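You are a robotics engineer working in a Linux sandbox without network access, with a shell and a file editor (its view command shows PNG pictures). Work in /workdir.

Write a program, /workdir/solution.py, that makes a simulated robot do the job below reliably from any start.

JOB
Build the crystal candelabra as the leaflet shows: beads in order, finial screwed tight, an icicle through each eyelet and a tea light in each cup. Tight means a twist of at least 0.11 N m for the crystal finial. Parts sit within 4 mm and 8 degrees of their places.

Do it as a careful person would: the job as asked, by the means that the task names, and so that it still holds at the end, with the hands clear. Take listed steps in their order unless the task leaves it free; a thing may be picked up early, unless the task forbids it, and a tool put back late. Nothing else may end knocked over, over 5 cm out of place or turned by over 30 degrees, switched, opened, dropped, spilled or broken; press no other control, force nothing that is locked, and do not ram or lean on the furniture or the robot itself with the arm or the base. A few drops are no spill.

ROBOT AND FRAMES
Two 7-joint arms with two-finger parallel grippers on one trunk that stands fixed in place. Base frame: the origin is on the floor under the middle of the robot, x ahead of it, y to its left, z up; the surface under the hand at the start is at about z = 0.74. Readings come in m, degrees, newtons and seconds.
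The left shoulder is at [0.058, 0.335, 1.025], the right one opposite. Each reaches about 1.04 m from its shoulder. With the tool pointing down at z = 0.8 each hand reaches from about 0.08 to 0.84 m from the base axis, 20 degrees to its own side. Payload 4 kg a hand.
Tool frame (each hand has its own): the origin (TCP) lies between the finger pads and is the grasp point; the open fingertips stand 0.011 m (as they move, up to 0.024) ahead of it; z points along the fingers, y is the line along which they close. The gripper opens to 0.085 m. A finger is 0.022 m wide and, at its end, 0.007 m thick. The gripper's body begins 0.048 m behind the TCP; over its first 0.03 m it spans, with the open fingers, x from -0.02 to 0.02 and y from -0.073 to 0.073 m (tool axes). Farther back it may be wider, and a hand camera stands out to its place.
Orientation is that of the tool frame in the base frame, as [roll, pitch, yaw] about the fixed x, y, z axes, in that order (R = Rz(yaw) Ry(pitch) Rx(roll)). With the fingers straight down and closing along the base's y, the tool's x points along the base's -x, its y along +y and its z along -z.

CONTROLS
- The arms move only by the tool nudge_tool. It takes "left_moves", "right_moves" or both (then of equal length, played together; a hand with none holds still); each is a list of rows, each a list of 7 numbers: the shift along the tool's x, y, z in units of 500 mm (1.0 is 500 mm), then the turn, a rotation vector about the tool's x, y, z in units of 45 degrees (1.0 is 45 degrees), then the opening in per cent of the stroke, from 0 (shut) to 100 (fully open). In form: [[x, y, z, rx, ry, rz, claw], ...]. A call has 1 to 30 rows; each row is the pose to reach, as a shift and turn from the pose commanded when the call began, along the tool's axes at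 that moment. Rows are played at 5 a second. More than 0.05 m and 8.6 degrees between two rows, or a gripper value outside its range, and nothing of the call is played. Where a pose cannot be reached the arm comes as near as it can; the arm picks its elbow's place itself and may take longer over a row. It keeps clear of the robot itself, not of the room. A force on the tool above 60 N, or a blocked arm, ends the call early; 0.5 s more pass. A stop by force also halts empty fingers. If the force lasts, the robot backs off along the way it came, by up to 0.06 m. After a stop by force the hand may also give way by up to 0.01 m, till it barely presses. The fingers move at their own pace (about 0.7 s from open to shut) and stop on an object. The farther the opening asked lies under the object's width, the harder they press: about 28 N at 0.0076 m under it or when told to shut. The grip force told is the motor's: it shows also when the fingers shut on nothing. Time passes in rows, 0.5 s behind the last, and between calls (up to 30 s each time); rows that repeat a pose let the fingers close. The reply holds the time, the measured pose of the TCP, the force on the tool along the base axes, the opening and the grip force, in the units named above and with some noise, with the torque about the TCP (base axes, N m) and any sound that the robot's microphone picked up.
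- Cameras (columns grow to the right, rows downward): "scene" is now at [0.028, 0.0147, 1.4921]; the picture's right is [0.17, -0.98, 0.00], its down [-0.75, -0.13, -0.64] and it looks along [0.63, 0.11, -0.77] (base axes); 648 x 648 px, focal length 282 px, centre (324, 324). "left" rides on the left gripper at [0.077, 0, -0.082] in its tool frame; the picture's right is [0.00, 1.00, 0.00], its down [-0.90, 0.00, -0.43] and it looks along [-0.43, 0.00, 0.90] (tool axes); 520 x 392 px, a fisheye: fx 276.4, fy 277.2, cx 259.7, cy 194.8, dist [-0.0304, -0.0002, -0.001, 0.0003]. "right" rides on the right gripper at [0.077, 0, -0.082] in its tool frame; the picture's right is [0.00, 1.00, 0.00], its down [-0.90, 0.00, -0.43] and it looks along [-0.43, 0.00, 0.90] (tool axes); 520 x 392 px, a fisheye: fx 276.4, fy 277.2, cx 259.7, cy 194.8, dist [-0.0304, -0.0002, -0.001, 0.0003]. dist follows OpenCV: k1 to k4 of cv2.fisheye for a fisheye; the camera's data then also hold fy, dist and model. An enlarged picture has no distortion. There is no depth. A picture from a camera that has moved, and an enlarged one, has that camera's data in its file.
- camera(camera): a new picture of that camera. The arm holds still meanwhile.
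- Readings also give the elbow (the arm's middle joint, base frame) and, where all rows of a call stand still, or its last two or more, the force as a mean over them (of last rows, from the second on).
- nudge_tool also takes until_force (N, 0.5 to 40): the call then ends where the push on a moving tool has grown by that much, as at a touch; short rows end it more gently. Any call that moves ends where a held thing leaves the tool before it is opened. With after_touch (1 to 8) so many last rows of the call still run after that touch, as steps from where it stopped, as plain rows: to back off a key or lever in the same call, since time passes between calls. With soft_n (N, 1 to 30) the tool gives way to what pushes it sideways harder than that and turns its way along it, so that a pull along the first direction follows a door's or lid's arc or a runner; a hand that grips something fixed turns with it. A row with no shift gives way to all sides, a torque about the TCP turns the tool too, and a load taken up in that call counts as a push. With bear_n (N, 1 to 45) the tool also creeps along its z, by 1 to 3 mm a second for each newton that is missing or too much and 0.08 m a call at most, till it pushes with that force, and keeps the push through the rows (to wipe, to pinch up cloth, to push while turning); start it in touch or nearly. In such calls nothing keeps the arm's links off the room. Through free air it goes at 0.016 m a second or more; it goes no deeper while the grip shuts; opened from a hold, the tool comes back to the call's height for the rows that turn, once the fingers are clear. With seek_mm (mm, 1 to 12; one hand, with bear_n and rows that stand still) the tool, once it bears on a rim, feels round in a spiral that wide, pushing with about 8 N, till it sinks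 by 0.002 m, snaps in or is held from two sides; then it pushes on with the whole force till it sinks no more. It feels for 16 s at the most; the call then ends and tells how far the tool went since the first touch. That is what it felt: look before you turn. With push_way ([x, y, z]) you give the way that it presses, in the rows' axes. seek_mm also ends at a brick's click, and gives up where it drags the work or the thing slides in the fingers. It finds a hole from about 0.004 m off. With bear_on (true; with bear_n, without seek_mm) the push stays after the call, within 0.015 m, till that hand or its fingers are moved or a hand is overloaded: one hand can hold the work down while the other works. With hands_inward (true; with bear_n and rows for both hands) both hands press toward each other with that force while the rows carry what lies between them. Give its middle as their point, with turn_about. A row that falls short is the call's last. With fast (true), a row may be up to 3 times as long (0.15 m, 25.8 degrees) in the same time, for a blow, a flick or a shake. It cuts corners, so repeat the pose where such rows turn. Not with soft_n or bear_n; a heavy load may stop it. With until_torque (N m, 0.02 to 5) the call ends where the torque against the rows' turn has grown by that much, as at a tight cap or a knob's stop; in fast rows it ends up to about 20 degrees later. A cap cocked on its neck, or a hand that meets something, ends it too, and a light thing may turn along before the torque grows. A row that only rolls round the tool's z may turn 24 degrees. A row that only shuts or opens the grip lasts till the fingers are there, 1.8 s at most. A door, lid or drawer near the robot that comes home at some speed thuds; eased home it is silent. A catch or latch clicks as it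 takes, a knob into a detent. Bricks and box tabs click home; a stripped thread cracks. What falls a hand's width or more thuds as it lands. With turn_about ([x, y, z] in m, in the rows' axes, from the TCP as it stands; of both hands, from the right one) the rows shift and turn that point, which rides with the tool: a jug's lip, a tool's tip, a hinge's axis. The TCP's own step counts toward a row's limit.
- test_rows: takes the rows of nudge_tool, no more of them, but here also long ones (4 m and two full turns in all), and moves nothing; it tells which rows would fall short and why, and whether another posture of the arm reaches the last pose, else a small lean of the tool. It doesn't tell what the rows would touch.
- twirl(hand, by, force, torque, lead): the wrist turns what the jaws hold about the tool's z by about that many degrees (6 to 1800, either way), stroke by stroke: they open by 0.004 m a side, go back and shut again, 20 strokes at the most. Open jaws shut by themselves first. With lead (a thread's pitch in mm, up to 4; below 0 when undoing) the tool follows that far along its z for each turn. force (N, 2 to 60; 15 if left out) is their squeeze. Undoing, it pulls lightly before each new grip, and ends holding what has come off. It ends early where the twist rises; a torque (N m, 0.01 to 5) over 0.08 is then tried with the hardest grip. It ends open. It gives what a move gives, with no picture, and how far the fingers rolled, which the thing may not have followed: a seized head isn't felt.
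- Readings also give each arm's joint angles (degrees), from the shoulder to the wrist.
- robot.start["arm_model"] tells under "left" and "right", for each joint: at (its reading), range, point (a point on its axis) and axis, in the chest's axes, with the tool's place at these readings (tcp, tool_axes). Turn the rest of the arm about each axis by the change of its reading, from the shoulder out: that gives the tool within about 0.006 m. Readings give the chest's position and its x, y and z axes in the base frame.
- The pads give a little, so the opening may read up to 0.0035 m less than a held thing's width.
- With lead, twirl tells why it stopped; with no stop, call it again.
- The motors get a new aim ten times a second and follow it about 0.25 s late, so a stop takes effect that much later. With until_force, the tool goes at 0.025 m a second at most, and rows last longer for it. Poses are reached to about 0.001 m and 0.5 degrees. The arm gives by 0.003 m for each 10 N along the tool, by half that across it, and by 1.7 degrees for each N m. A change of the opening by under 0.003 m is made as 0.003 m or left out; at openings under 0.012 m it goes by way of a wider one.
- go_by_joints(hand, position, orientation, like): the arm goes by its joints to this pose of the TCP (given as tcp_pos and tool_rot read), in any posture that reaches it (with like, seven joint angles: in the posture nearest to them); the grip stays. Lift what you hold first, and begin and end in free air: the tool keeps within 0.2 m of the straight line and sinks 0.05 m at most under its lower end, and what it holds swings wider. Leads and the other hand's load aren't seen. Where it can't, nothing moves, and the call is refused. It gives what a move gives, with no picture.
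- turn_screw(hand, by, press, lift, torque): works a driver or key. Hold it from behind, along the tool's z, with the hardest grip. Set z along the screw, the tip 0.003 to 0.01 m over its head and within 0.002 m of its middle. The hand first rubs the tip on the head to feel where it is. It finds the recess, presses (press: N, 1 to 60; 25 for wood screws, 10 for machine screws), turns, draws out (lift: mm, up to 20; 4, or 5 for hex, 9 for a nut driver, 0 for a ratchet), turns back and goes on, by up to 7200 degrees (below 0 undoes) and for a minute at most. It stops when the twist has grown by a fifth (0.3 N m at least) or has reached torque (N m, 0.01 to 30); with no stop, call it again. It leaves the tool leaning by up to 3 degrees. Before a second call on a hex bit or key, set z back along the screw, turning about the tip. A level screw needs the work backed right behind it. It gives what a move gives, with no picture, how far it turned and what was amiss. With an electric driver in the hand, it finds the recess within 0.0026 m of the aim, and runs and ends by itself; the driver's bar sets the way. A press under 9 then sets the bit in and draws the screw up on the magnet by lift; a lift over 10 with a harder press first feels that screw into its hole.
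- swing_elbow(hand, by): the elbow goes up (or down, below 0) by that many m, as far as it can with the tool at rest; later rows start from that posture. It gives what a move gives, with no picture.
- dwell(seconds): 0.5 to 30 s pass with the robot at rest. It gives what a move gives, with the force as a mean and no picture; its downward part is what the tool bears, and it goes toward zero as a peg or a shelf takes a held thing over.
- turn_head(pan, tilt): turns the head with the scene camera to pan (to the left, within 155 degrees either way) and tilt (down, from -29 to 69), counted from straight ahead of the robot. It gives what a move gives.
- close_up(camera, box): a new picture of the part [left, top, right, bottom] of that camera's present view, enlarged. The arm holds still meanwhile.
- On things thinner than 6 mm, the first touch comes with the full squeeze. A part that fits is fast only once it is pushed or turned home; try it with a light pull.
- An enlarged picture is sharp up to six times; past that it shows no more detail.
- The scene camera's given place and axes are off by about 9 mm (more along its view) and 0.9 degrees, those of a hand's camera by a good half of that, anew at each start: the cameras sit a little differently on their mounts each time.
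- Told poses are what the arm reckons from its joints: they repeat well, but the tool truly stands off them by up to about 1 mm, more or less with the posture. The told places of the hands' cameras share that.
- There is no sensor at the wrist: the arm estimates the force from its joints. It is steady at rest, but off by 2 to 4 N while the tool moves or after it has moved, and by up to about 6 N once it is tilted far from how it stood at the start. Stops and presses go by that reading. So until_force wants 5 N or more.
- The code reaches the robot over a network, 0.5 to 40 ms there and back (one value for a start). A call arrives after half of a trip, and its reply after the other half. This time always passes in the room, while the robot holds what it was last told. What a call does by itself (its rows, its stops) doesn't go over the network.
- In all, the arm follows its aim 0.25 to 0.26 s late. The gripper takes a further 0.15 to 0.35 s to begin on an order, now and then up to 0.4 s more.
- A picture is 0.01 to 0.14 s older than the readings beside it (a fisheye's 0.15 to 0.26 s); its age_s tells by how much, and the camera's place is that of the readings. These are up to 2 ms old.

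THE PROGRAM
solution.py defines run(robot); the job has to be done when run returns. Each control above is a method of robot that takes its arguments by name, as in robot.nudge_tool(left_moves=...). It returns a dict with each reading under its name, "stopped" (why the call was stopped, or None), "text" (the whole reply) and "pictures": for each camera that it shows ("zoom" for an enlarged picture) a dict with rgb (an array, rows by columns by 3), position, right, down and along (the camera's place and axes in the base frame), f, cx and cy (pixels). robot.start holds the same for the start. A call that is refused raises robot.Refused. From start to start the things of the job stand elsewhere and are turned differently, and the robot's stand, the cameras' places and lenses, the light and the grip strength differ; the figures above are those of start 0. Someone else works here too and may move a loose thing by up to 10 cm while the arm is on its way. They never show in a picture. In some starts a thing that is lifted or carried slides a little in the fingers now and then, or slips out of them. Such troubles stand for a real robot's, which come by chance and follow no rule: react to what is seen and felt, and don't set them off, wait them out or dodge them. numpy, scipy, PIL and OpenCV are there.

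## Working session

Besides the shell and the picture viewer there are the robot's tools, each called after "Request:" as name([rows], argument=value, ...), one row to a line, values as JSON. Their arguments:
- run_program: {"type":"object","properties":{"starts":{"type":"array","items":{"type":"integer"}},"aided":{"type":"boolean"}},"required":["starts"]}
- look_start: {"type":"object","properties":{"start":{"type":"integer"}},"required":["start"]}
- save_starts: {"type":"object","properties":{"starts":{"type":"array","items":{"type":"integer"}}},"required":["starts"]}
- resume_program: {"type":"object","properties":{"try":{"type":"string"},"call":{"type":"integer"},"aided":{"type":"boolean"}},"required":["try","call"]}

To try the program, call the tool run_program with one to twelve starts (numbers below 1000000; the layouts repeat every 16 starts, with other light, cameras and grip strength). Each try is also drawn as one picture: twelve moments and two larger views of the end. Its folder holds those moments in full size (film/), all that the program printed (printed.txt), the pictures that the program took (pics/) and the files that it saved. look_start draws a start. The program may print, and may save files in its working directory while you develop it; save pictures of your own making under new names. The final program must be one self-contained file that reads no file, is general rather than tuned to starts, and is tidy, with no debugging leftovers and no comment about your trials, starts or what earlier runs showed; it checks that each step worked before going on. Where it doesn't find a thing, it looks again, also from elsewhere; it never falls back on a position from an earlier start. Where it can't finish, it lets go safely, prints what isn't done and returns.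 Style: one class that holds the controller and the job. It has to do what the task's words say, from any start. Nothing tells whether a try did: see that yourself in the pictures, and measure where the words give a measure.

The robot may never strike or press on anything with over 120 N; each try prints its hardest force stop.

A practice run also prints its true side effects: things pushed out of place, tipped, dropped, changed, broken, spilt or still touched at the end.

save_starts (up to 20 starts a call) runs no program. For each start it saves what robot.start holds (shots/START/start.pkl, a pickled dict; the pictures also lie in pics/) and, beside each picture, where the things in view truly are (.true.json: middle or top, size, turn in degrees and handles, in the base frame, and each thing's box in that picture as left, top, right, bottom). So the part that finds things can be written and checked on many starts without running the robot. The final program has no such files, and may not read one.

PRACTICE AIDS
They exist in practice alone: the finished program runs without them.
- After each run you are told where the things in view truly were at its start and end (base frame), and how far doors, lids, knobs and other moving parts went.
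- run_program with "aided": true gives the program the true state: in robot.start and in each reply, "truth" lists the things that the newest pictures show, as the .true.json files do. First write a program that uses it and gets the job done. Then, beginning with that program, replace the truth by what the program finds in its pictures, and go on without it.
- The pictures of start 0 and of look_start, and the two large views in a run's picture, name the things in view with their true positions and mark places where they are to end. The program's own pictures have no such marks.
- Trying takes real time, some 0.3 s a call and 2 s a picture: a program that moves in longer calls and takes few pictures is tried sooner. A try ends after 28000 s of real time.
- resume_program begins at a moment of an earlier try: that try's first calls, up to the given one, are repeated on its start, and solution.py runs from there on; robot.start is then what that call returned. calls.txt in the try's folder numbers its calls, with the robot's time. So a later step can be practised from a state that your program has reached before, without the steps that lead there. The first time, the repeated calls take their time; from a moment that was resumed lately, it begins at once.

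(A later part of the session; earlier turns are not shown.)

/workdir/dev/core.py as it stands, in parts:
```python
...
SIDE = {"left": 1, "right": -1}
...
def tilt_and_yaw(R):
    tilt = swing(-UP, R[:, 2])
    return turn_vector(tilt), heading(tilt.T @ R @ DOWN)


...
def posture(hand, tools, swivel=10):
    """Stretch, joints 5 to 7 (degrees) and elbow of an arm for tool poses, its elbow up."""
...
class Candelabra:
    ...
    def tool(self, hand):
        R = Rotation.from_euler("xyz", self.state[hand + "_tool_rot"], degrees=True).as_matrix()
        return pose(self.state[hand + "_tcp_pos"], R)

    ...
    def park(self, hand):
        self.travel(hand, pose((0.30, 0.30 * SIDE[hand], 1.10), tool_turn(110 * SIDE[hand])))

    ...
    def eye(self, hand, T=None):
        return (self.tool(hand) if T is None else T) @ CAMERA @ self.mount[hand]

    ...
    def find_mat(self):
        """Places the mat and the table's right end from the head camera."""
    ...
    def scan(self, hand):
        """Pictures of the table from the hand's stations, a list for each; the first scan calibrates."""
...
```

View /workdir/m.jpg

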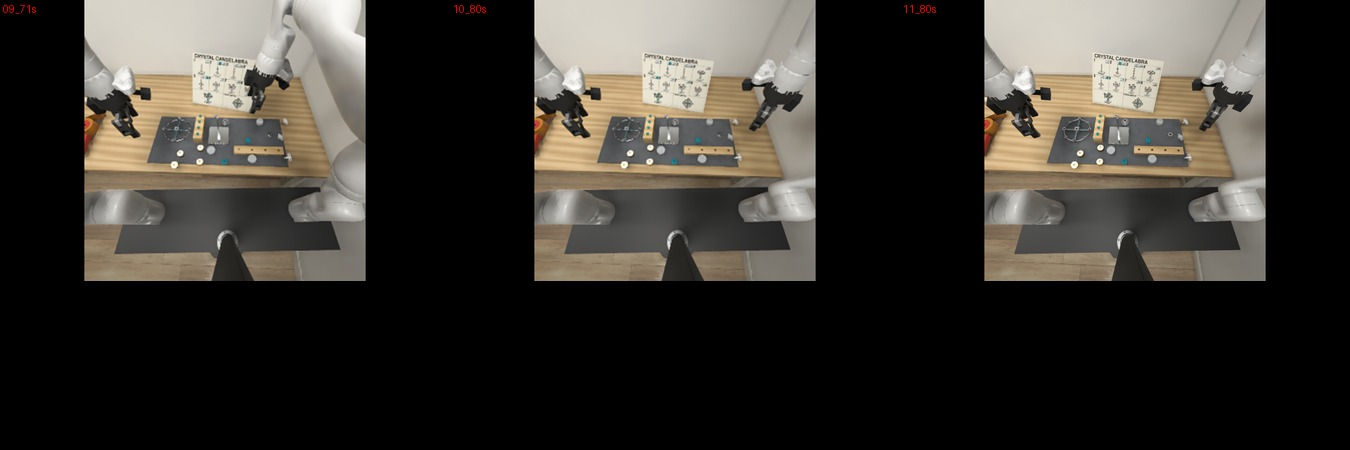

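```bash
cd /workdir; cat > dev/devbot.py <<'E'
import pickle,time,numpy as np,cv2,traceback
import core
from core import *
np.set_printoptions(suppress=True,precision=4,linewidth=200)
def slim(v):
    d=dict(vars(v)); d['blurred']={}; d['rgb']=cv2.imencode('.png',v.rgb)[1]; return d
def fat(d):
    d=dict(d); d['rgb']=cv2.imdecode(d['rgb'],cv2.IMREAD_COLOR); d['blurred']={}; return SimpleNamespace(**d)
class Dev(Candelabra):
    def __init__(s,robot):
        super().__init__(robot); s.n=0; s.trace=[]; s.logf=open('log.txt','w'); s.t0=time.time()
    def log(s,*a):
        print(f'[{s.n} {s.state["time_s"]:.0f}s]',*a,file=s.logf,flush=True)
    def call(s,name,**k):
        s.n+=1
        r=super().call(name,**k)
        s.trace.append((s.n,name,k,{a:b for a,b in r.items() if a not in('pictures','text')}))
        if r.get('stopped'): s.log('STOP',name,r['stopped'])
        return r
    def dump(s): pickle.dump(s.trace,open('trace.pkl','wb'))
E
cat > solution.py <<'E'
import sys,os,time
sys.path.insert(0,'/workdir/dev')
from devbot import *
class D(Dev):
    def play(s,hand,poses,**o):
        for i in range(0,len(poses),4):
            st=super().play(hand,poses[i:i+4],**o)
            T=s.tool(hand)
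            s.log(hand,T[:3,3],round(tilt_and_yaw(T[:3,:3])[1]),s.state[hand+'_joint angles'],s.state[hand+'_elbow'],np.round(posture(hand,T).elbow,2))
            if st: return st
    def zoom(s,*a): return SimpleNamespace(T=np.eye(4))
def run(robot):
    c=D(robot)
    try:
        for h in SIDE: c.park(h)
        c.find_mat(); c.calibrated={'right'}
        c.scan('right')
    finally: c.dump()
E
```

```text
(no output)
```

Request:
run_program(starts=[11])

```text
start 11: the program crashed; ended at 58 s after 47 calls; force stops 0; side effects: none; picture: runs/008_start11/film.png
truly, at the start (base frame, m): candelabra base middle [0.465, 0.04, 0.84], turned -93.0 degrees; silver stem foot middle [0.564, 0.001, 0.761], turned 89.0 degrees; teal crystal bead middle [0.424, -0.129, 0.762], turned 170.0 degrees; rhinestone spacer middle [0.617, 0.058, 0.749], turned -17.0 degrees; clear crystal ball middle [0.552, -0.212, 0.767], turned -156.0 degrees; rhinestone spacer middle [0.468, -0.266, 0.753], turned -80.0 degrees; candelabra crown middle [0.512, 0.293, 0.757], turned -93.0 degrees; teal crystal bead middle [0.295, 0.009, 0.762], turned -18.0 degrees; crystal peg cup middle [0.316, -0.331, 0.759], turned 14.0 degrees; gold tea light middle [0.298, 0.139, 0.767], turned 1.0 degrees; teal icicle middle [0.443, 0.154, 0.787], turned -93.0 degrees; crystal peg cup middle [0.359, 0.081, 0.765], turned 167.0 degrees; gold tea light middle [0.348, 0.248, 0.767], turned -11.0 degrees; teal icicle middle [0.485, 0.152, 0.787], turned -93.0 degrees; crystal peg cup middle [0.316, -0.14, 0.762], turned -83.0 degrees; gold tea light middle [0.283, 0.271, 0.764], turned -169.0 degrees
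truly, at the end (base frame, m): candelabra base middle [0.465, 0.04, 0.84], turned -93.0 degrees; silver stem foot middle [0.564, 0.001, 0.761], turned 89.0 degrees; teal crystal bead middle [0.424, -0.129, 0.762], turned 170.0 degrees; rhinestone spacer middle [0.617, 0.058, 0.749], turned -17.0 degrees; clear crystal ball middle [0.552, -0.212, 0.767], turned -156.0 degrees; rhinestone spacer middle [0.468, -0.266, 0.753], turned -80.0 degrees; candelabra crown middle [0.512, 0.293, 0.757], turned -93.0 degrees; teal crystal bead middle [0.295, 0.009, 0.762], turned -18.0 degrees; crystal peg cup middle [0.316, -0.331, 0.759], turned 14.0 degrees; gold tea light middle [0.298, 0.139, 0.767], turned 1.0 degrees; teal icicle middle [0.443, 0.154, 0.787], turned -93.0 degrees; crystal peg cup middle [0.359, 0.081, 0.765], turned 167.0 degrees; gold tea light middle [0.348, 0.248, 0.767], turned -11.0 degrees; teal icicle middle [0.485, 0.152, 0.787], turned -93.0 degrees; crystal peg cup middle [0.316, -0.14, 0.762], turned -83.0 degrees; gold tea light middle [0.283, 0.271, 0.764], turned -169.0 degrees
Traceback (most recent call last):
  File "solution.py", line 17, in run
    c.scan('right')
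    ~~~~~~^^^^^^^^^
  File "/workdir/dev/core.py", line 755, in scan
    self.park(hand)
    ~~~~~~~~~^^^^^^
  File "/workdir/dev/core.py", line 667, in park
    self.travel(hand, pose((0.30, 0.30 * SIDE[hand], 1.10), tool_turn(110 * SIDE[hand])))
    ~~~~~~~~~~~^^^^^^^^^^^^^^^^^^^^^^^^^^^^^^^^^^^^^^^^^^^^^^^^^^^^^^^^^^^^^^^^^^^^^^^^^^
  File "/workdir/dev/core.py", line 664, in travel
    raise Trouble(f"the {hand} hand did not arrive ({stopped})")
core.Trouble: the right hand did not arrive (stopped in row 3 (right hand): the arm was blocked (upper arm on something outside); the commanded pose is now the measured one)
```

```bash
cd /workdir; grep -v left runs/008_start11/log.txt | cut -c1-170
```

```text
[6 8s] right [ 0.5074 -0.353   1.0416] 28 [34.9, 26.6, 59.8, 84.8, -23.3, 81.8, -126.9] [0.223, -0.226, 1.399] [ 0.2  -0.38  1.42]
[7 9s] right [ 0.4814 -0.3465  1.0508] 55 [35.4, 20.5, 53.7, 88.1, -16.5, 80.0, -105.0] [0.189, -0.248, 1.4171] [ 0.18 -0.38  1.43]
[8 10s] right [ 0.456  -0.3391  1.0561] 83 [35.4, 14.6, 47.7, 92.1, -11.0, 78.0, -83.3] [0.154, -0.272, 1.4308] [ 0.15 -0.38  1.43]
[9 12s] right [ 0.4298 -0.3338  1.064 ] 111 [34.5, 9.5, 42.1, 94.9, -6.4, 78.1, -60.1] [0.1251, -0.294, 1.4389] [ 0.13 -0.38  1.44]
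[10 13s] right [ 0.404  -0.3266  1.071 ] 139 [34.1, 4.8, 37.5, 97.8, -3.3, 78.4, -37.1] [0.0958, -0.314, 1.444] [ 0.1  -0.38  1.44]
[11 14s] right [ 0.3779 -0.3189  1.0783] 167 [34.6, 0.7, 33.9, 100.0, -0.6, 79.8, -13.9] [0.0708, -0.3302, 1.4451] [ 0.08 -0.38  1.44]
[12 16s] right [ 0.3523 -0.3129  1.0857] -166 [36.5, -3.9, 31.2, 102.4, 2.2, 80.8, 8.6] [0.044, -0.3501, 1.445] [ 0.05 -0.38  1.44]
[13 17s] right [ 0.3256 -0.3065  1.0925] -138 [43.7, -8.8, 32.7, 104.7, 4.9, 82.5, 29.9] [0.0199, -0.377, 1.4409] [ 0.02 -0.39  1.44]
[14 18s] right [ 0.3005 -0.3002  1.0996] -110 [48.2, -13.0, 31.6, 106.1, 6.9, 85.0, 52.3] [0.0041, -0.402, 1.4362] [ 0.   -0.39  1.44]
[15 19s] right [ 0.3006 -0.3004  1.1007] -110 [48.1, -12.9, 31.6, 105.9, 6.9, 85.2, 52.2] [0.0041, -0.402, 1.4362] [ 0.   -0.39  1.44]
[17 20s] right [ 0.3444 -0.2727  1.0879] -84 [52.6, -5.8, 32.8, 103.7, 8.2, 80.3, 74.4] [0.0411, -0.3648, 1.4441] [ 0.05 -0.39  1.44]
[18 22s] right [ 0.3893 -0.2483  1.0773] -59 [54.0, 1.0, 32.0, 100.9, 9.9, 75.6, 96.5] [0.0711, -0.325, 1.4451] [ 0.09 -0.37  1.44]
[19 23s] right [ 0.4002 -0.2403  1.074 ] -52 [54.2, 3.0, 31.2, 99.9, 10.6, 74.7, 101.9] [0.08, -0.3129, 1.4451] [ 0.11 -0.36  1.44]
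[21 25s] right [ 0.4118 -0.1063  1.0631] -75 [61.2, 15.6, 33.3, 87.4, -3.2, 78.5, 76.6] [0.1219, -0.231, 1.4289] [ 0.17 -0.3   1.43]
[22 26s] right [ 0.422  -0.0079  1.0568] -93 [62.2, 26.1, 34.5, 74.3, -14.9, 84.1, 58.4] [0.153, -0.166, 1.4009] [ 0.22 -0.24  1.4 ]
[24 29s] right [ 0.415  -0.1445  1.0562] -93 [57.1, 14.1, 38.4, 91.0, -8.9, 77.8, 69.6] [0.1231, -0.2451, 1.4321] [ 0.17 -0.33  1.43]
[25 30s] right [ 0.4141 -0.1762  1.0568] -93 [54.6, 11.8, 38.9, 93.5, -7.6, 77.1, 72.8] [0.1179, -0.26, 1.436] [ 0.15 -0.34  1.44]
[27 32s] right [ 0.409  -0.3036  1.0617] -92 [44.3, 6.9, 42.0, 97.9, -0.7, 77.3, 85.5] [0.104, -0.297, 1.442] [ 0.12 -0.37  1.44]
[28 33s] right [ 0.4066 -0.3337  1.0632] -93 [41.8, 6.1, 43.0, 98.5, 0.9, 77.1, 88.3] [0.1011, -0.302, 1.4429] [ 0.11 -0.38  1.44]
[30 36s] right [ 0.4315 -0.3086  1.0576] -120 [46.7, 9.1, 47.8, 97.2, -3.3, 74.5, 61.1] [0.1151, -0.283, 1.4389] [ 0.13 -0.37  1.44]
[31 37s] right [ 0.4555 -0.2843  1.0523] -148 [49.7, 11.5, 50.0, 96.5, -6.7, 71.2, 33.4] [0.123, -0.267, 1.4361] [ 0.14 -0.37  1.44]
[32 38s] right [ 0.4788 -0.259   1.0479] -175 [54.0, 15.3, 56.0, 95.0, -12.9, 69.4, 8.8] [0.135, -0.241, 1.429] [ 0.15 -0.36  1.43]
[33 39s] right [ 0.4861 -0.2543  1.0465] 178 [54.6, 16.2, 57.0, 94.8, -14.4, 68.5, 2.2] [0.1379, -0.2351, 1.4271] [ 0.16 -0.36  1.43]
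[35 42s] right [ 0.4971 -0.128   1.0432] 166 [66.9, 25.1, 57.6, 86.3, -17.1, 71.1, -23.3] [0.1399, -0.1639, 1.4029] [ 0.2  -0.3   1.42]
[36 43s] right [ 0.5051 -0.034   1.0418] 158 [71.2, 34.7, 58.2, 74.2, -21.3, 77.1, -39.6] [0.1459, -0.102, 1.368] [ 0.23 -0.24  1.4 ]
[38 46s] right [ 0.4736 -0.0577  1.0528] 132 [74.5, 30.2, 65.4, 81.1, -26.8, 78.4, -58.3] [0.1269, -0.124, 1.386] [ 0.21 -0.27  1.41]
[39 47s] right [ 0.4412 -0.0825  1.0631] 106 [76.9, 25.9, 71.7, 86.9, -30.4, 81.2, -77.6] [0.112, -0.1481, 1.4009] [ 0.18 -0.31  1.43]
[40 48s] right [ 0.4163 -0.1006  1.0704] 88 [80.3, 23.3, 78.6, 91.3, -33.0, 83.6, -91.5] [0.1, -0.162, 1.4091] [ 0.16 -0.33  1.43]
[42 51s] right [ 0.397  -0.1341  1.075 ] 115 [82.0, 14.8, 74.1, 94.8, -22.8, 80.0, -69.9] [0.0859, -0.2189, 1.43] [ 0.13 -0.35  1.44]
[43 52s] right [ 0.3775 -0.1669  1.0804] 141 [84.4, 6.6, 70.7, 97.7, -12.8, 78.4, -50.1] [0.075, -0.277, 1.4422] [ 0.11 -0.36  1.44]
[44 53s] right [ 0.3579 -0.2002  1.0853] 169 [85.6, -2.4, 65.5, 100.5, -2.5, 78.5, -30.6] [0.068, -0.342, 1.4449] [ 0.08 -0.37  1.44]
[45 55s] right [ 0.3393 -0.2334  1.0895] -164 [92.0, -12.2, 63.9, 102.8, 8.2, 81.0, -13.7] [0.0719, -0.413, 1.437] [ 0.06 -0.38  1.44]
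[46 56s] right [ 0.3193 -0.2665  1.0958] -137 [95.0, -22.0, 57.9, 104.7, 17.5, 86.4, 2.9] [0.0822, -0.4822, 1.4169] [ 0.03 -0.39  1.44]
[47 58s] STOP nudge_tool stopped in row 3 (right hand): the arm was blocked (upper arm on something outside); the commanded pose is now the measured one
[47 58s] right [ 0.312  -0.2791  1.0953] -127 [92.9, -21.7, 55.2, 105.6, 19.0, 88.0, 12.3] [0.0758, -0.48, 1.418] [ 0.02 -0.39  1.44]
```

```bash
cd /workdir && ls -la . src dev runs && wc -l src/*.py dev/*.py && cat src/a_geometry.py src/b_shapes.py
```

```text
.:
total 3596
drwxr-xr-x  8 agent agent    4096 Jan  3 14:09 .
drwxr-xr-x 22 root  root     4096 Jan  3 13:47 ..
-rw-r--r--  1 agent agent 3274371 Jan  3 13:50 all_scene.png
drwxr-xr-x  3 agent agent    4096 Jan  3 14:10 dev
-rw-r--r--  1 agent agent   68369 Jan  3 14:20 m.jpg
-rw-r--r--  1 agent agent  298423 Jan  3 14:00 m2.jpg
drwxr-xr-x  2 agent agent    4096 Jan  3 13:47 pics
drwxr-xr-x 11 agent agent    4096 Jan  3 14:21 runs
drwxr-xr-x 18 agent agent    4096 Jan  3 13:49 shots
-rw-r--r--  1 agent agent     639 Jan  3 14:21 solution.py
drwxr-xr-x  2 agent agent    4096 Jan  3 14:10 src
drwxr-xr-x  3 agent agent    4096 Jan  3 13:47 start0

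dev:
total 76
drwxr-xr-x 3 agent agent  4096 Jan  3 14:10 .
drwxr-xr-x 8 agent agent  4096 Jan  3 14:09 ..
drwxr-xr-x 2 agent agent  4096 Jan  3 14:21 __pycache__
-rwxr-xr-x 1 agent agent    52 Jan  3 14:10 build.sh
-rw-r--r-- 1 agent agent  3141 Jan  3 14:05 cal0.py
-rw-r--r-- 1 agent agent 35555 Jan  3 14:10 core.py
-rw-r--r-- 1 agent agent   910 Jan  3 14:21 devbot.py
-rw-r--r-- 1 agent agent  1065 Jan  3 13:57 grid.py
-rw-r--r-- 1 agent agent  2914 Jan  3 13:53 lib0.py
-rw-r--r-- 1 agent agent   659 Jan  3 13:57 lm.py
-rw-r--r-- 1 agent agent   514 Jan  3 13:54 mont.py

runs:
total 44
drwxr-xr-x 11 agent agent 4096 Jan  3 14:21 .
drwxr-xr-x  8 agent agent 4096 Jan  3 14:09 ..
drwxr-xr-x  4 agent agent 4096 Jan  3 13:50 002_start0
drwxr-xr-x  4 agent agent 4096 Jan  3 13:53 003_start0
drwxr-xr-x  4 agent agent 4096 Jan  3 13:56 004_start0
drwxr-xr-x  4 agent agent 4096 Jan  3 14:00 005_start0
drwxr-xr-x  4 agent agent 4096 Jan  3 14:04 006_start0
drwxr-xr-x  4 agent agent 4096 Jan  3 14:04 006_start11
drwxr-xr-x  4 agent agent 4096 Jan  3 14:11 007_start0
drwxr-xr-x  4 agent agent 4096 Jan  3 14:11 007_start11
drwxr-xr-x  4 agent agent 4096 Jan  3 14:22 008_start11

src:
total 48
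drwxr-xr-x 2 agent agent  4096 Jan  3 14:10 .
drwxr-xr-x 8 agent agent  4096 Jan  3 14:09 ..
-rw-r--r-- 1 agent agent  2387 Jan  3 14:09 a_geometry.py
-rw-r--r-- 1 agent agent  7357 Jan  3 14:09 b_shapes.py
-rw-r--r-- 1 agent agent 10428 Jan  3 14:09 c_vision.py
-rw-r--r-- 1 agent agent  3298 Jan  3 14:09 d_arm.py
-rw-r--r-- 1 agent agent 12085 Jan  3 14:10 e_control.py
   91 src/a_geometry.py
  148 src/b_shapes.py
  204 src/c_vision.py
   77 src/d_arm.py
  236 src/e_control.py
   55 dev/cal0.py
  756 dev/core.py
   20 dev/devbot.py
   17 dev/grid.py
   56 dev/lib0.py
   12 dev/lm.py
   11 dev/mont.py
 1683 total
"""Builds the crystal candelabra of the leaflet with two arms and their cameras.

Things are found by fitting their shapes to the edges in pictures.  Each is gripped
in a way that leaves room both where it lies and where it goes, is measured again in
the hand, is lowered under a force limit and is looked at once more in its place.
Poses are 4 x 4 matrices in the base frame; shapes are written in millimetres.
"""
from functools import lru_cache
from itertools import combinations, product
from types import SimpleNamespace

import cv2
import numpy as np
from scipy.optimize import least_squares
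from scipy.spatial.transform import Rotation

MM = 0.001
UP = np.array([0.0, 0.0, 1.0])


# ---------------------------------------------------------------------- geometry

def unit(v):
    v = np.asarray(v, float)
    return v / np.maximum(np.linalg.norm(v, axis=-1, keepdims=True), 1e-12)


def turn(vector):
    return cv2.Rodrigues(np.asarray(vector, float))[0]


def turn_vector(R):
    return Rotation.from_matrix(R).as_rotvec()


def about_y(degrees):
    return turn([0, np.radians(degrees), 0])


def about_z(degrees):
    return turn([0, 0, np.radians(degrees)])


def angle(a, b):
    return np.degrees(np.arccos(np.clip(unit(a) @ unit(b), -1, 1)))


def swing(a, b):
    """The shortest rotation that takes direction a to direction b."""
    axis = np.cross(a, b)
    if np.linalg.norm(axis) < 1e-9:
        axis = np.cross(a, [0.6, 0.8, 0.0])
    return turn(unit(axis) * np.radians(angle(a, b)))


def pose(position=(0, 0, 0), R=np.eye(3)):
    T = np.eye(4)
    T[:3, :3], T[:3, 3] = R, position
    return T


def inverse(T):
    return pose(-T[:3, :3].T @ T[:3, 3], T[:3, :3].T)


def apply(T, points):
    return np.asarray(points) @ T[:3, :3].T + T[:3, 3]


def shifted(T, by):
    return pose(T[:3, 3] + by, T[:3, :3])


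def turned(T, R, centre):
    return pose(centre + R @ (T[:3, 3] - centre), R @ T[:3, :3])


def heading(T):
    return np.degrees(np.arctan2(T[1, 0], T[0, 0]))


def wrap(degrees, period=360):
    return (degrees + period / 2) % period - period / 2


def cross_box(origins, directions, low, high):
    """Where rays enter and leave a box."""
    directions = np.where(np.abs(directions) < 1e-9, 1e-9, directions)
    a, b = (low - origins) / directions, (high - origins) / directions
    return np.minimum(a, b).max(-1), np.maximum(a, b).min(-1)


# ------------------------------------------------------------------------ shapes
# A piece has edge samples (point, tangent, normals of the two faces, sharpness) and
# a solid that hides what is behind it.  Soft edges show only as an outline.

def lathe(profile, at=(0, 0), step=1.5):
    """A body of revolution; its profile (radius, height, sharp) runs up the outside."""
    profile = np.array(profile, float)
    rz = profile[:, :2]
    sides = np.roll(rz, -1, 0) - rz
    normals = unit(sides[:, ::-1] * [1, -1])

    def spun(pair, phi):
        return np.c_[pair[0] * np.cos(phi), pair[0] * np.sin(phi), np.full(len(phi), pair[1])]

    edges = []
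    for i, (radius, _, sharp) in enumerate(profile):
        if radius > 0.8:
            phi = np.linspace(0, 2 * np.pi, max(8, int(2 * np.pi * radius / step)), endpoint=False)
            edges.append(np.c_[spun(rz[i], phi), spun((1, 0), phi + np.pi / 2), spun(normals[i - 1], phi),
                               spun(normals[i], phi), np.full(len(phi), sharp)])
        if normals[i, 0] > 0.05 and radius < 40:
            phi, half = np.linspace(0, 2 * np.pi, 40, endpoint=False), np.pi / 40
            count = max(1, round(np.linalg.norm(sides[i]) / step))
            for share in (np.arange(count) + 0.5) / count:
                edges.append(np.c_[spun(rz[i] + share * sides[i], phi), spun(unit(sides[i]), phi),
                                   spun(normals[i], phi - half), spun(normals[i], phi + half), 0 * phi])
    edges = np.vstack(edges)
    edges[:, :3] = (edges[:, :3] + [*at, 0]) * MM
    radius, low, high = rz[:, 0].max(), rz[:, 1].min(), rz[:, 1].max()
    section = np.zeros((int((high - low) * 4) + 3, int(radius * 6) + 3), np.uint8)
    cv2.fillPoly(section, [np.round((rz - [0, low]) * 4 + [0, 1]).astype(np.int32)], 1)
    solid = SimpleNamespace(origin=np.array([*at, low]) * MM, section=cv2.erode(section, np.ones((3, 3))) > 0,
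                            low=np.array([-radius, -radius, 0]) * MM,
                            high=np.array([radius, radius, high - low]) * MM)
    return edges, solid


def block(x, y, z, sharp=1, step=1.5, hollow=False):
    """A box between the given limits, or with hollow the mouth of a square hole."""
    limits = np.array([x, y, z], float)
    edges = []
    for along in range(3):
        a, b = (along + 1) % 3, (along + 2) % 3
        count = max(2, round(np.ptp(limits[along]) / step))
        for i, j in product((0, 1), repeat=2):
            if hollow and (along == 2 or (i if a == 2 else j) == 0):
                continue
            rows = np.zeros((count, 13))
            rows[:, along] = limits[along, 0] + np.ptp(limits[along]) * (np.arange(count) + 0.5) / count
            rows[:, [a, b, 3 + along, 6 + a, 9 + b, 12]] = limits[a, i], limits[b, j], 1, 2 * i - 1, 2 * j - 1, sharp
            edges.append(rows)
    edges = np.vstack(edges)
    edges[:, :3] *= MM
    low, high = limits[:, 0] + 0.3, limits[:, 1] - 0.3
    return edges, None if hollow else SimpleNamespace(origin=np.zeros(3), section=None, low=low * MM, high=high * MM)


def square(half, z, **options):
    return block((-half, half), (-half, half), z, **options)


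def around(radius, first):
    return [radius * about_z(first + 90 * i)[:2, 0] for i in range(4)]


def bored_ball(bore, rings, height):
    lower = [(bore, 0, 1)] + [(r, z, 0) for r, z in rings]
    return lathe(lower + [(r, height - z, sharp) for r, z, sharp in lower[::-1]])


SOCKETS, EYELETS = around(76, 0), around(76, 45)
PLATE_TOP, ROD_TOP = 14 * MM, 183 * MM
PROFILES = {
    "foot": [(6, 0, 1), (24, 0, 1), (24, 6, 0), (10, 26, 1), (6, 26, 1)],
    "spacer": [(5.7, 0, 1), (12.4, 0, 1), (13.4, 1, 0), (13.4, 9, 0), (12.4, 10, 1), (5.7, 10, 1)],
    "bead": [(6.2, 0, 1), (9.4, 0, 0), (14, 4.7, 0), (16.4, 10.6, 0), (16.4, 17.4, 0), (14, 23.3, 0),
             (9.4, 28, 0), (6.2, 28, 1)],
    "ball": [(6.2, 0, 1), (11, 0, 0), (17.2, 5.5, 0), (21, 13.5, 0), (21, 24.5, 0), (17.2, 32.5, 0),
             (11, 38, 0), (6.2, 38, 1)],
    "finial": [(0, 6, 0), (3, 6, 0), (3, 0, 1), (10, 0, 1), (10, 14, 1), (7, 14, 0), (12.3, 22, 0),
               (12.7, 28, 0), (0.5, 50, 0), (0, 50, 0)],
    "icicle": [(0, 0, 0), (0.6, 0, 0), (1.7, 10, 0), (3.2, 48, 0), (6, 48, 0), (7.2, 49, 0), (7.2, 59, 0),
               (4, 63, 0), (0, 63, 0)],
    "cup": [(0, 0, 0), (3.7, 0, 0), (5, 2, 0), (5, 13, 0), (9, 13, 1), (9, 20, 1), (19, 20, 0), (22.4, 22.5, 0),
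            (22.4, 35, 1), (20.3, 35, 1), (20.3, 24, 0), (0, 24, 0)],
    "light": [(0, 0, 0), (18.2, 0, 1), (19, 0.8, 0), (19, 18, 1), (17.6, 18, 1), (2, 18, 0), (2, 21, 0),
              (4, 26, 0), (2.5, 33, 0), (0.4, 39, 0), (0, 39, 0)],
    "socket": [(6, 0, 0), (10, 0, 1), (10, 14, 1), (6, 14, 1)],
    "eyelet": [(4.5, 0, 0), (7.5, 0, 1), (7.5, 8, 1), (4.5, 8, 1)],
    "hoop": [(74, 2, 0), (76, 1, 0), (78, 2, 0), (78.8, 4, 0), (78, 6, 0), (76, 7, 0), (74, 6, 0), (73.2, 4, 0)],
    "stud": [(0, 171, 0), (2.3, 171, 0), (2.3, 182, 0), (1.6, 183, 1), (0, 183, 0)],
}


def pieces_of(kind):
    if kind == "base":
        return [square(56, (0, PLATE_TOP / MM), step=3), square(3.2, (PLATE_TOP / MM, 169), step=3),
                lathe(PROFILES["stud"], step=0.7)]
    if kind == "crown":
        return ([square(11, (0, 18)), square(3.7, (17, 18), hollow=True), lathe(PROFILES["hoop"], step=3),
                 block((-67, 67), (-4, 4), (1, 7), step=3), block((-4, 4), (-67, 67), (1, 7), step=3)]
                + [lathe(PROFILES["socket"], at) for at in SOCKETS]
                + [lathe(PROFILES["eyelet"], at) for at in EYELETS])
    return [lathe(PROFILES[kind])]


@lru_cache(None)
def shape(kind):
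    pieces = pieces_of(kind)
    edges = np.vstack([edges for edges, _ in pieces])
    points = edges[:, :3]
    centre = (points.min(0) + points.max(0)) / 2
    cloud = points[np.unique(np.round(points / (4 * MM)), axis=0, return_index=True)[1]]
    return SimpleNamespace(edges=edges, solids=[solid for _, solid in pieces if solid], cloud=cloud, centre=centre,
                           radius=np.linalg.norm(points - centre, axis=1).max(), height=points[:, 2].max())


def thing(kind, T):
    return SimpleNamespace(kind=kind, T=T)


def middle(item):
    return apply(item.T, shape(item.kind).centre)


def fingertip(width):
    """How far the fingertips stand ahead of the TCP at this opening."""
    return 24.3 * MM - 57 * MM + np.sqrt((57 * MM) ** 2 - (width / 2 - 5.5 * MM) ** 2)


@lru_cache(None)
def hand_boxes(width):
    """The hand as boxes (low and high corner) in the tool frame; the first two are the pads."""
    w, tip = width / 2 / MM, fingertip(width) / MM
    finger = [((-11, w, tip - 38), (11, w + 7, tip)),
              ((-8, w, tip - 42), (8, w + 14, tip - 6)),
              ((-16, w, tip - 56), (16, w + 32, tip - 39)),
              ((-20, min(w, 20), -94), (20, max(w + 32, 58), tip - 50)),
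              ((-20, 0, -94), (20, 74, tip - 78))]
    boxes = []
    for (x0, y0, z0), (x1, y1, z1) in finger:
        boxes += [((x0, y0, z0), (x1, y1, z1)), ((x0, -y1, z0), (x1, -y0, z1))]
    boxes += [((-20, -44, -102), (20, 44, -48)), ((-38, -38, -330), (38, 38, -100)),
              ((-58, -19, -123), (-30, 19, -83)), ((63, -15, -117), (100, 15, -80)),
              ((30, -8, -130), (70, 8, -102)), ((30, -54, -172), (82, 54, -138))]
    return np.array(boxes, float) * MM
```

```bash
cd /workdir && cat src/c_vision.py
```

```text
# ------------------------------------------------------------------------ vision
# A view is an undistorted picture with its camera's pose and the hands that were in it.

def project(view, points):
    local = (points - view.T[:3, 3]) @ view.T[:3, :3]
    return view.centre + view.f * local[..., :2] / np.maximum(local[..., 2:], 1e-6)


def sample(view, points, blur=0):
    """The colours at which points are seen; blur is a step in a pyramid of blurs."""
    if blur not in view.blurred:
        view.blurred[blur] = cv2.GaussianBlur(view.rgb.astype(np.float32), (0, 0), 0.8 * 1.5 ** blur)
    pixels = project(view, points).astype(np.float32)
    return cv2.remap(view.blurred[blur], pixels, None, cv2.INTER_LINEAR, borderMode=cv2.BORDER_REPLICATE)


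def in_picture(view, points, margin=3):
    pixels = project(view, points)
    return ((pixels > margin) & (pixels < np.array(view.rgb.shape[1::-1]) - margin)).all(-1)


def behind_things(points, eye, things):
    hidden = np.zeros(len(points), bool)
    length = np.linalg.norm(eye - points, axis=1)
    rays = (eye - points) / length[:, None]
    for item in things:
        form = shape(item.kind)
        if not (np.linalg.norm(np.cross(middle(item) - points, rays), axis=1) < form.radius).any():
            continue
        starts, ways = apply(inverse(item.T), points), rays @ item.T[:3, :3]
        for solid in form.solids:
            enter, leave = cross_box(starts - solid.origin, ways, solid.low, solid.high)
            enter = np.maximum(enter, 0.5 * MM)
            hit = np.flatnonzero((leave > enter) & (enter < length) & ~hidden)
            if solid.section is not None and len(hit):
                steps = np.linspace(0, 1, int((leave - enter)[hit].max() / (1.2 * MM)) + 2)
                reach = enter[hit, None] + (leave - enter)[hit, None] * steps
                p = (starts[hit, None] - solid.origin + ways[hit, None] * reach[..., None]) * (4 / MM)
                rows, columns = (p[..., 2] + 1.5).astype(int), (np.hypot(p[..., 0], p[..., 1]) + 0.5).astype(int)
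                hit = hit[solid.section[rows, columns].any(1)]
            hidden[hit] = True
    return hidden


def behind_hands(points, eye, hands, margin=1.2 * MM):
    hidden = np.zeros(len(points), bool)
    for T, width in hands:
        starts, end = apply(inverse(T), points), apply(inverse(T), eye)
        for low, high in hand_boxes(width):
            if np.linalg.norm(end - np.clip(end, low, high)) > 12 * MM:
                enter, leave = cross_box(starts, end - starts, low - margin, high + margin)
                hidden |= (leave > np.maximum(enter, 0)) & (enter < 1)
    return hidden


def outline(item, eye):
    """Points on the edges that a thing shows to an eye, and the direction across each."""
    edges = shape(item.kind).edges
    toward = apply(inverse(item.T), eye) - edges[:, :3]
    first, second = (edges[:, 6:9] * toward).sum(1) > 0, (edges[:, 9:12] * toward).sum(1) > 0
    edges = edges[(first != second) | (first & (edges[:, 12] > 0))]
    points = apply(item.T, edges[:, :3])
    across = np.cross(edges[:, 3:6] @ item.T[:3, :3].T, unit(eye - points))
    keep = (np.linalg.norm(across, axis=1) > 0.35) & ~behind_things(points, eye, [item])
    return points[keep], unit(across[keep])


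def seen_outline(item, view, others=(), near=None):
    eye = view.T[:3, 3]
    points, across = outline(item, eye)
    keep = in_picture(view, points)
    if near is not None:
        keep &= np.linalg.norm(points - near[0], axis=1) < near[1]
    points, across = points[keep], across[keep]
    keep = ~behind_hands(points, eye, view.hands) & ~behind_things(points, eye, others)
    return points[keep], across[keep]


def find_edges(view, points, across, slack):
    """How far across each point the picture's edge lies, and how clear it is (0 to 1)."""
    rays = points - view.T[:3, 3]
    pixel = np.linalg.norm(rays, axis=1).mean() / view.f
    step = max(slack / 4, 0.7 * pixel)
    count = int(np.ceil(2.2 * slack / step)) + 2
    offsets = np.arange(-count, count + 1) * step
    blur = int(np.clip(np.log(0.7 * step / pixel / 0.8) / np.log(1.5), 0, 6))
    along = np.cross(across, unit(rays)) * max(0.5 * MM, 1.5 * step)
    line = points[:, None] + across[:, None] * offsets[:, None]
    strips = np.stack([np.sqrt(sample(view, line + k * along[:, None], blur) + 8) for k in (-1, 0, 1)])
    mean = strips.mean(0)
    slope = np.linalg.norm(mean[:, 2:] - mean[:, :-2], axis=2)
    strength = np.maximum(slope - 0.25 * np.linalg.norm(strips[2] - strips[0], axis=2)[:, 1:-1], 0)
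    left, centre, right = slope[:, :-2], slope[:, 1:-1], slope[:, 2:]
    clear = strength[:, 1:-1] ** 2 / (strength[:, 1:-1] ** 2 + 0.45 ** 2) * ((centre >= left) & (centre > right))
    place = offsets[2:-2] + step * np.clip((right - left) / (2 * (2 * centre - left - right) + 1e-6), -0.5, 0.5)
    best = np.argmax(clear * np.exp(-0.5 * (place / slack) ** 2), axis=1)
    rows = np.arange(len(points))
    return place[rows, best], clear[rows, best]


def fit(item, views, others=(), slack=2 * MM, finest=0.4 * MM, give=(10 * MM, 20), upright=False, near=None):
    """Moves a thing onto the edges in the views.  give is how far it may be off (m, degrees).

    Returns the thing with its score: the share of its edges that were found.
    """
    result = thing(item.kind, item.T.copy())
    stiffness = np.r_[np.ones(3) / give[0], np.ones(3) / np.radians(give[1])] ** 2
    if upright:
        stiffness[3:5] = 1e12
    moved = np.zeros(6)
    rounds = max(1, int(np.ceil(np.log(slack / finest) / np.log(1.35))))
    for width in [slack, *np.geomspace(slack, finest, rounds + 1), finest]:
        centre, rows, misses, weights = middle(result), [], [], []
        for view in views:
            points, across = seen_outline(result, view, others, near)
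            if len(points) > 5:
                miss, clear = find_edges(view, points, across, width)
                rows.append(np.c_[across, np.cross(points - centre, across)])
                misses.append(miss)
                weights.append(clear)
        if not rows:
            result.score, result.support = 0.0, 0.0
            return result
        rows, misses, weights = np.vstack(rows), np.concatenate(misses), np.concatenate(weights)
        change = np.zeros(6)
        for _ in range(4):
            agree = weights * np.exp(-0.5 * ((misses - rows @ change) / width) ** 2)
            weighted = rows.T * agree / (2 * width) ** 2
            change = np.linalg.solve(weighted @ rows + np.diag(stiffness), weighted @ misses - stiffness * moved)
        moved += change
        result.T = shifted(turned(result.T, turn(change[3:]), centre), change[:3])
    result.score, result.support = agree.mean(), agree.sum()
    return result


def fisheye_rays(picture, pixels):
    flat = (pixels + 0.5 - [picture["cx"], picture["cy"]]) / [picture["f"], picture["fy"]]
    bent = theta = np.linalg.norm(flat, axis=1)
    for _ in range(6):
        theta = bent / np.polyval([*picture["dist"][::-1], 1], theta ** 2)
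    return np.c_[unit(flat) * np.sin(theta)[:, None], np.cos(theta)]


def fisheye_pixels(picture, local):
    theta = np.arctan2(np.linalg.norm(local[..., :2], axis=-1), local[..., 2])
    bent = theta * np.polyval([*picture["dist"][::-1], 1], theta ** 2)
    return unit(local[..., :2]) * bent[..., None] * [picture["f"], picture["fy"]] + [picture["cx"], picture["cy"]]


def told_pose(picture):
    axes = np.c_[picture["right"], picture["down"], picture["along"]]
    return pose(picture["position"], Rotation.from_matrix(axes).as_matrix())


def mounting_error(pictures):
    """The pose of a hand camera in its told frame that makes rays to the same spots meet."""
    sift, matcher = cv2.SIFT_create(1500, contrastThreshold=0.02), cv2.BFMatcher()
    told = np.array([told_pose(picture) for picture in pictures])
    rays, marks, pairs = [], [], []
    for picture in pictures:
        grey = cv2.resize(cv2.cvtColor(picture["rgb"], cv2.COLOR_RGB2GRAY), None, fx=2, fy=2,
                          interpolation=cv2.INTER_CUBIC)
        spots, described = sift.detectAndCompute(grey, None)
        small = [i for i, spot in enumerate(spots) if spot.size < 24]
        rays.append(fisheye_rays(picture, np.array([spots[i].pt for i in small]) / 2 - 0.375))
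        marks.append(described[small])
    for i, j in combinations(range(len(pictures)), 2):
        if np.linalg.norm(told[i, :3, 3] - told[j, :3, 3]) > 0.03:
            pairs += [(i, j, *rays[i][a.queryIdx], *rays[j][a.trainIdx])
                      for a, b in matcher.knnMatch(marks[i], marks[j], k=2) if a.distance < 0.75 * b.distance]

    def meeting(error, pairs):
        cameras = told @ pose(error[:3], turn(error[3:]))
        one, two = cameras[pairs[:, 0].astype(int)], cameras[pairs[:, 1].astype(int)]
        a = np.einsum("nij,nj->ni", one[:, :3, :3], pairs[:, 2:5])
        b = np.einsum("nij,nj->ni", two[:, :3, :3], pairs[:, 5:8])
        between, normal = two[:, :3, 3] - one[:, :3, 3], np.cross(a, b)
        ta, tb = np.cross(between, a), np.cross(between, b)
        miss = (between * normal).sum(1) / np.sqrt((ta ** 2).sum(1) + (tb ** 2).sum(1))
        depth = np.minimum((ta * normal).sum(1), (tb * normal).sum(1)) / ((normal ** 2).sum(1) + 1e-12)
        return miss, depth

    pairs, error = np.array(pairs), np.zeros(6)
    miss, depth = meeting(error, pairs)
    pairs = pairs[(np.abs(miss) < 0.06) & (depth > 0.18) & (depth < 2)]
    for spread in (0.01, 0.003, 0.001):
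        error = least_squares(lambda e: meeting(e, pairs)[0] / spread, error, loss="cauchy", x_scale=0.01).x
    return pose(error[:3], turn(error[3:])), int((np.abs(meeting(error, pairs)[0]) < 0.002).sum())


def top_view(view, frame, xs, ys, blur=0):
    """The picture laid onto the x-y plane of a frame, and where it holds anything."""
    grid = apply(frame, np.stack([*np.meshgrid(xs, ys), np.zeros((len(ys), len(xs)))], axis=-1))
    coarse = grid[2::4, 2::4]
    free = ~behind_hands(coarse.reshape(-1, 3), view.T[:3, 3], view.hands, 3 * MM).reshape(coarse.shape[:2])
    free = cv2.resize(free.astype(np.uint8), grid.shape[1::-1], interpolation=cv2.INTER_NEAREST) > 0
    return sample(view, grid, blur), in_picture(view, grid) & free


def warmth(rgb):
    """Near 0 for grey and white, about 0.25 for wood, below 0 for teal."""
    return (rgb[..., 0] - rgb[..., 2]) / (rgb[..., 0] + rgb[..., 2] + 10)
```

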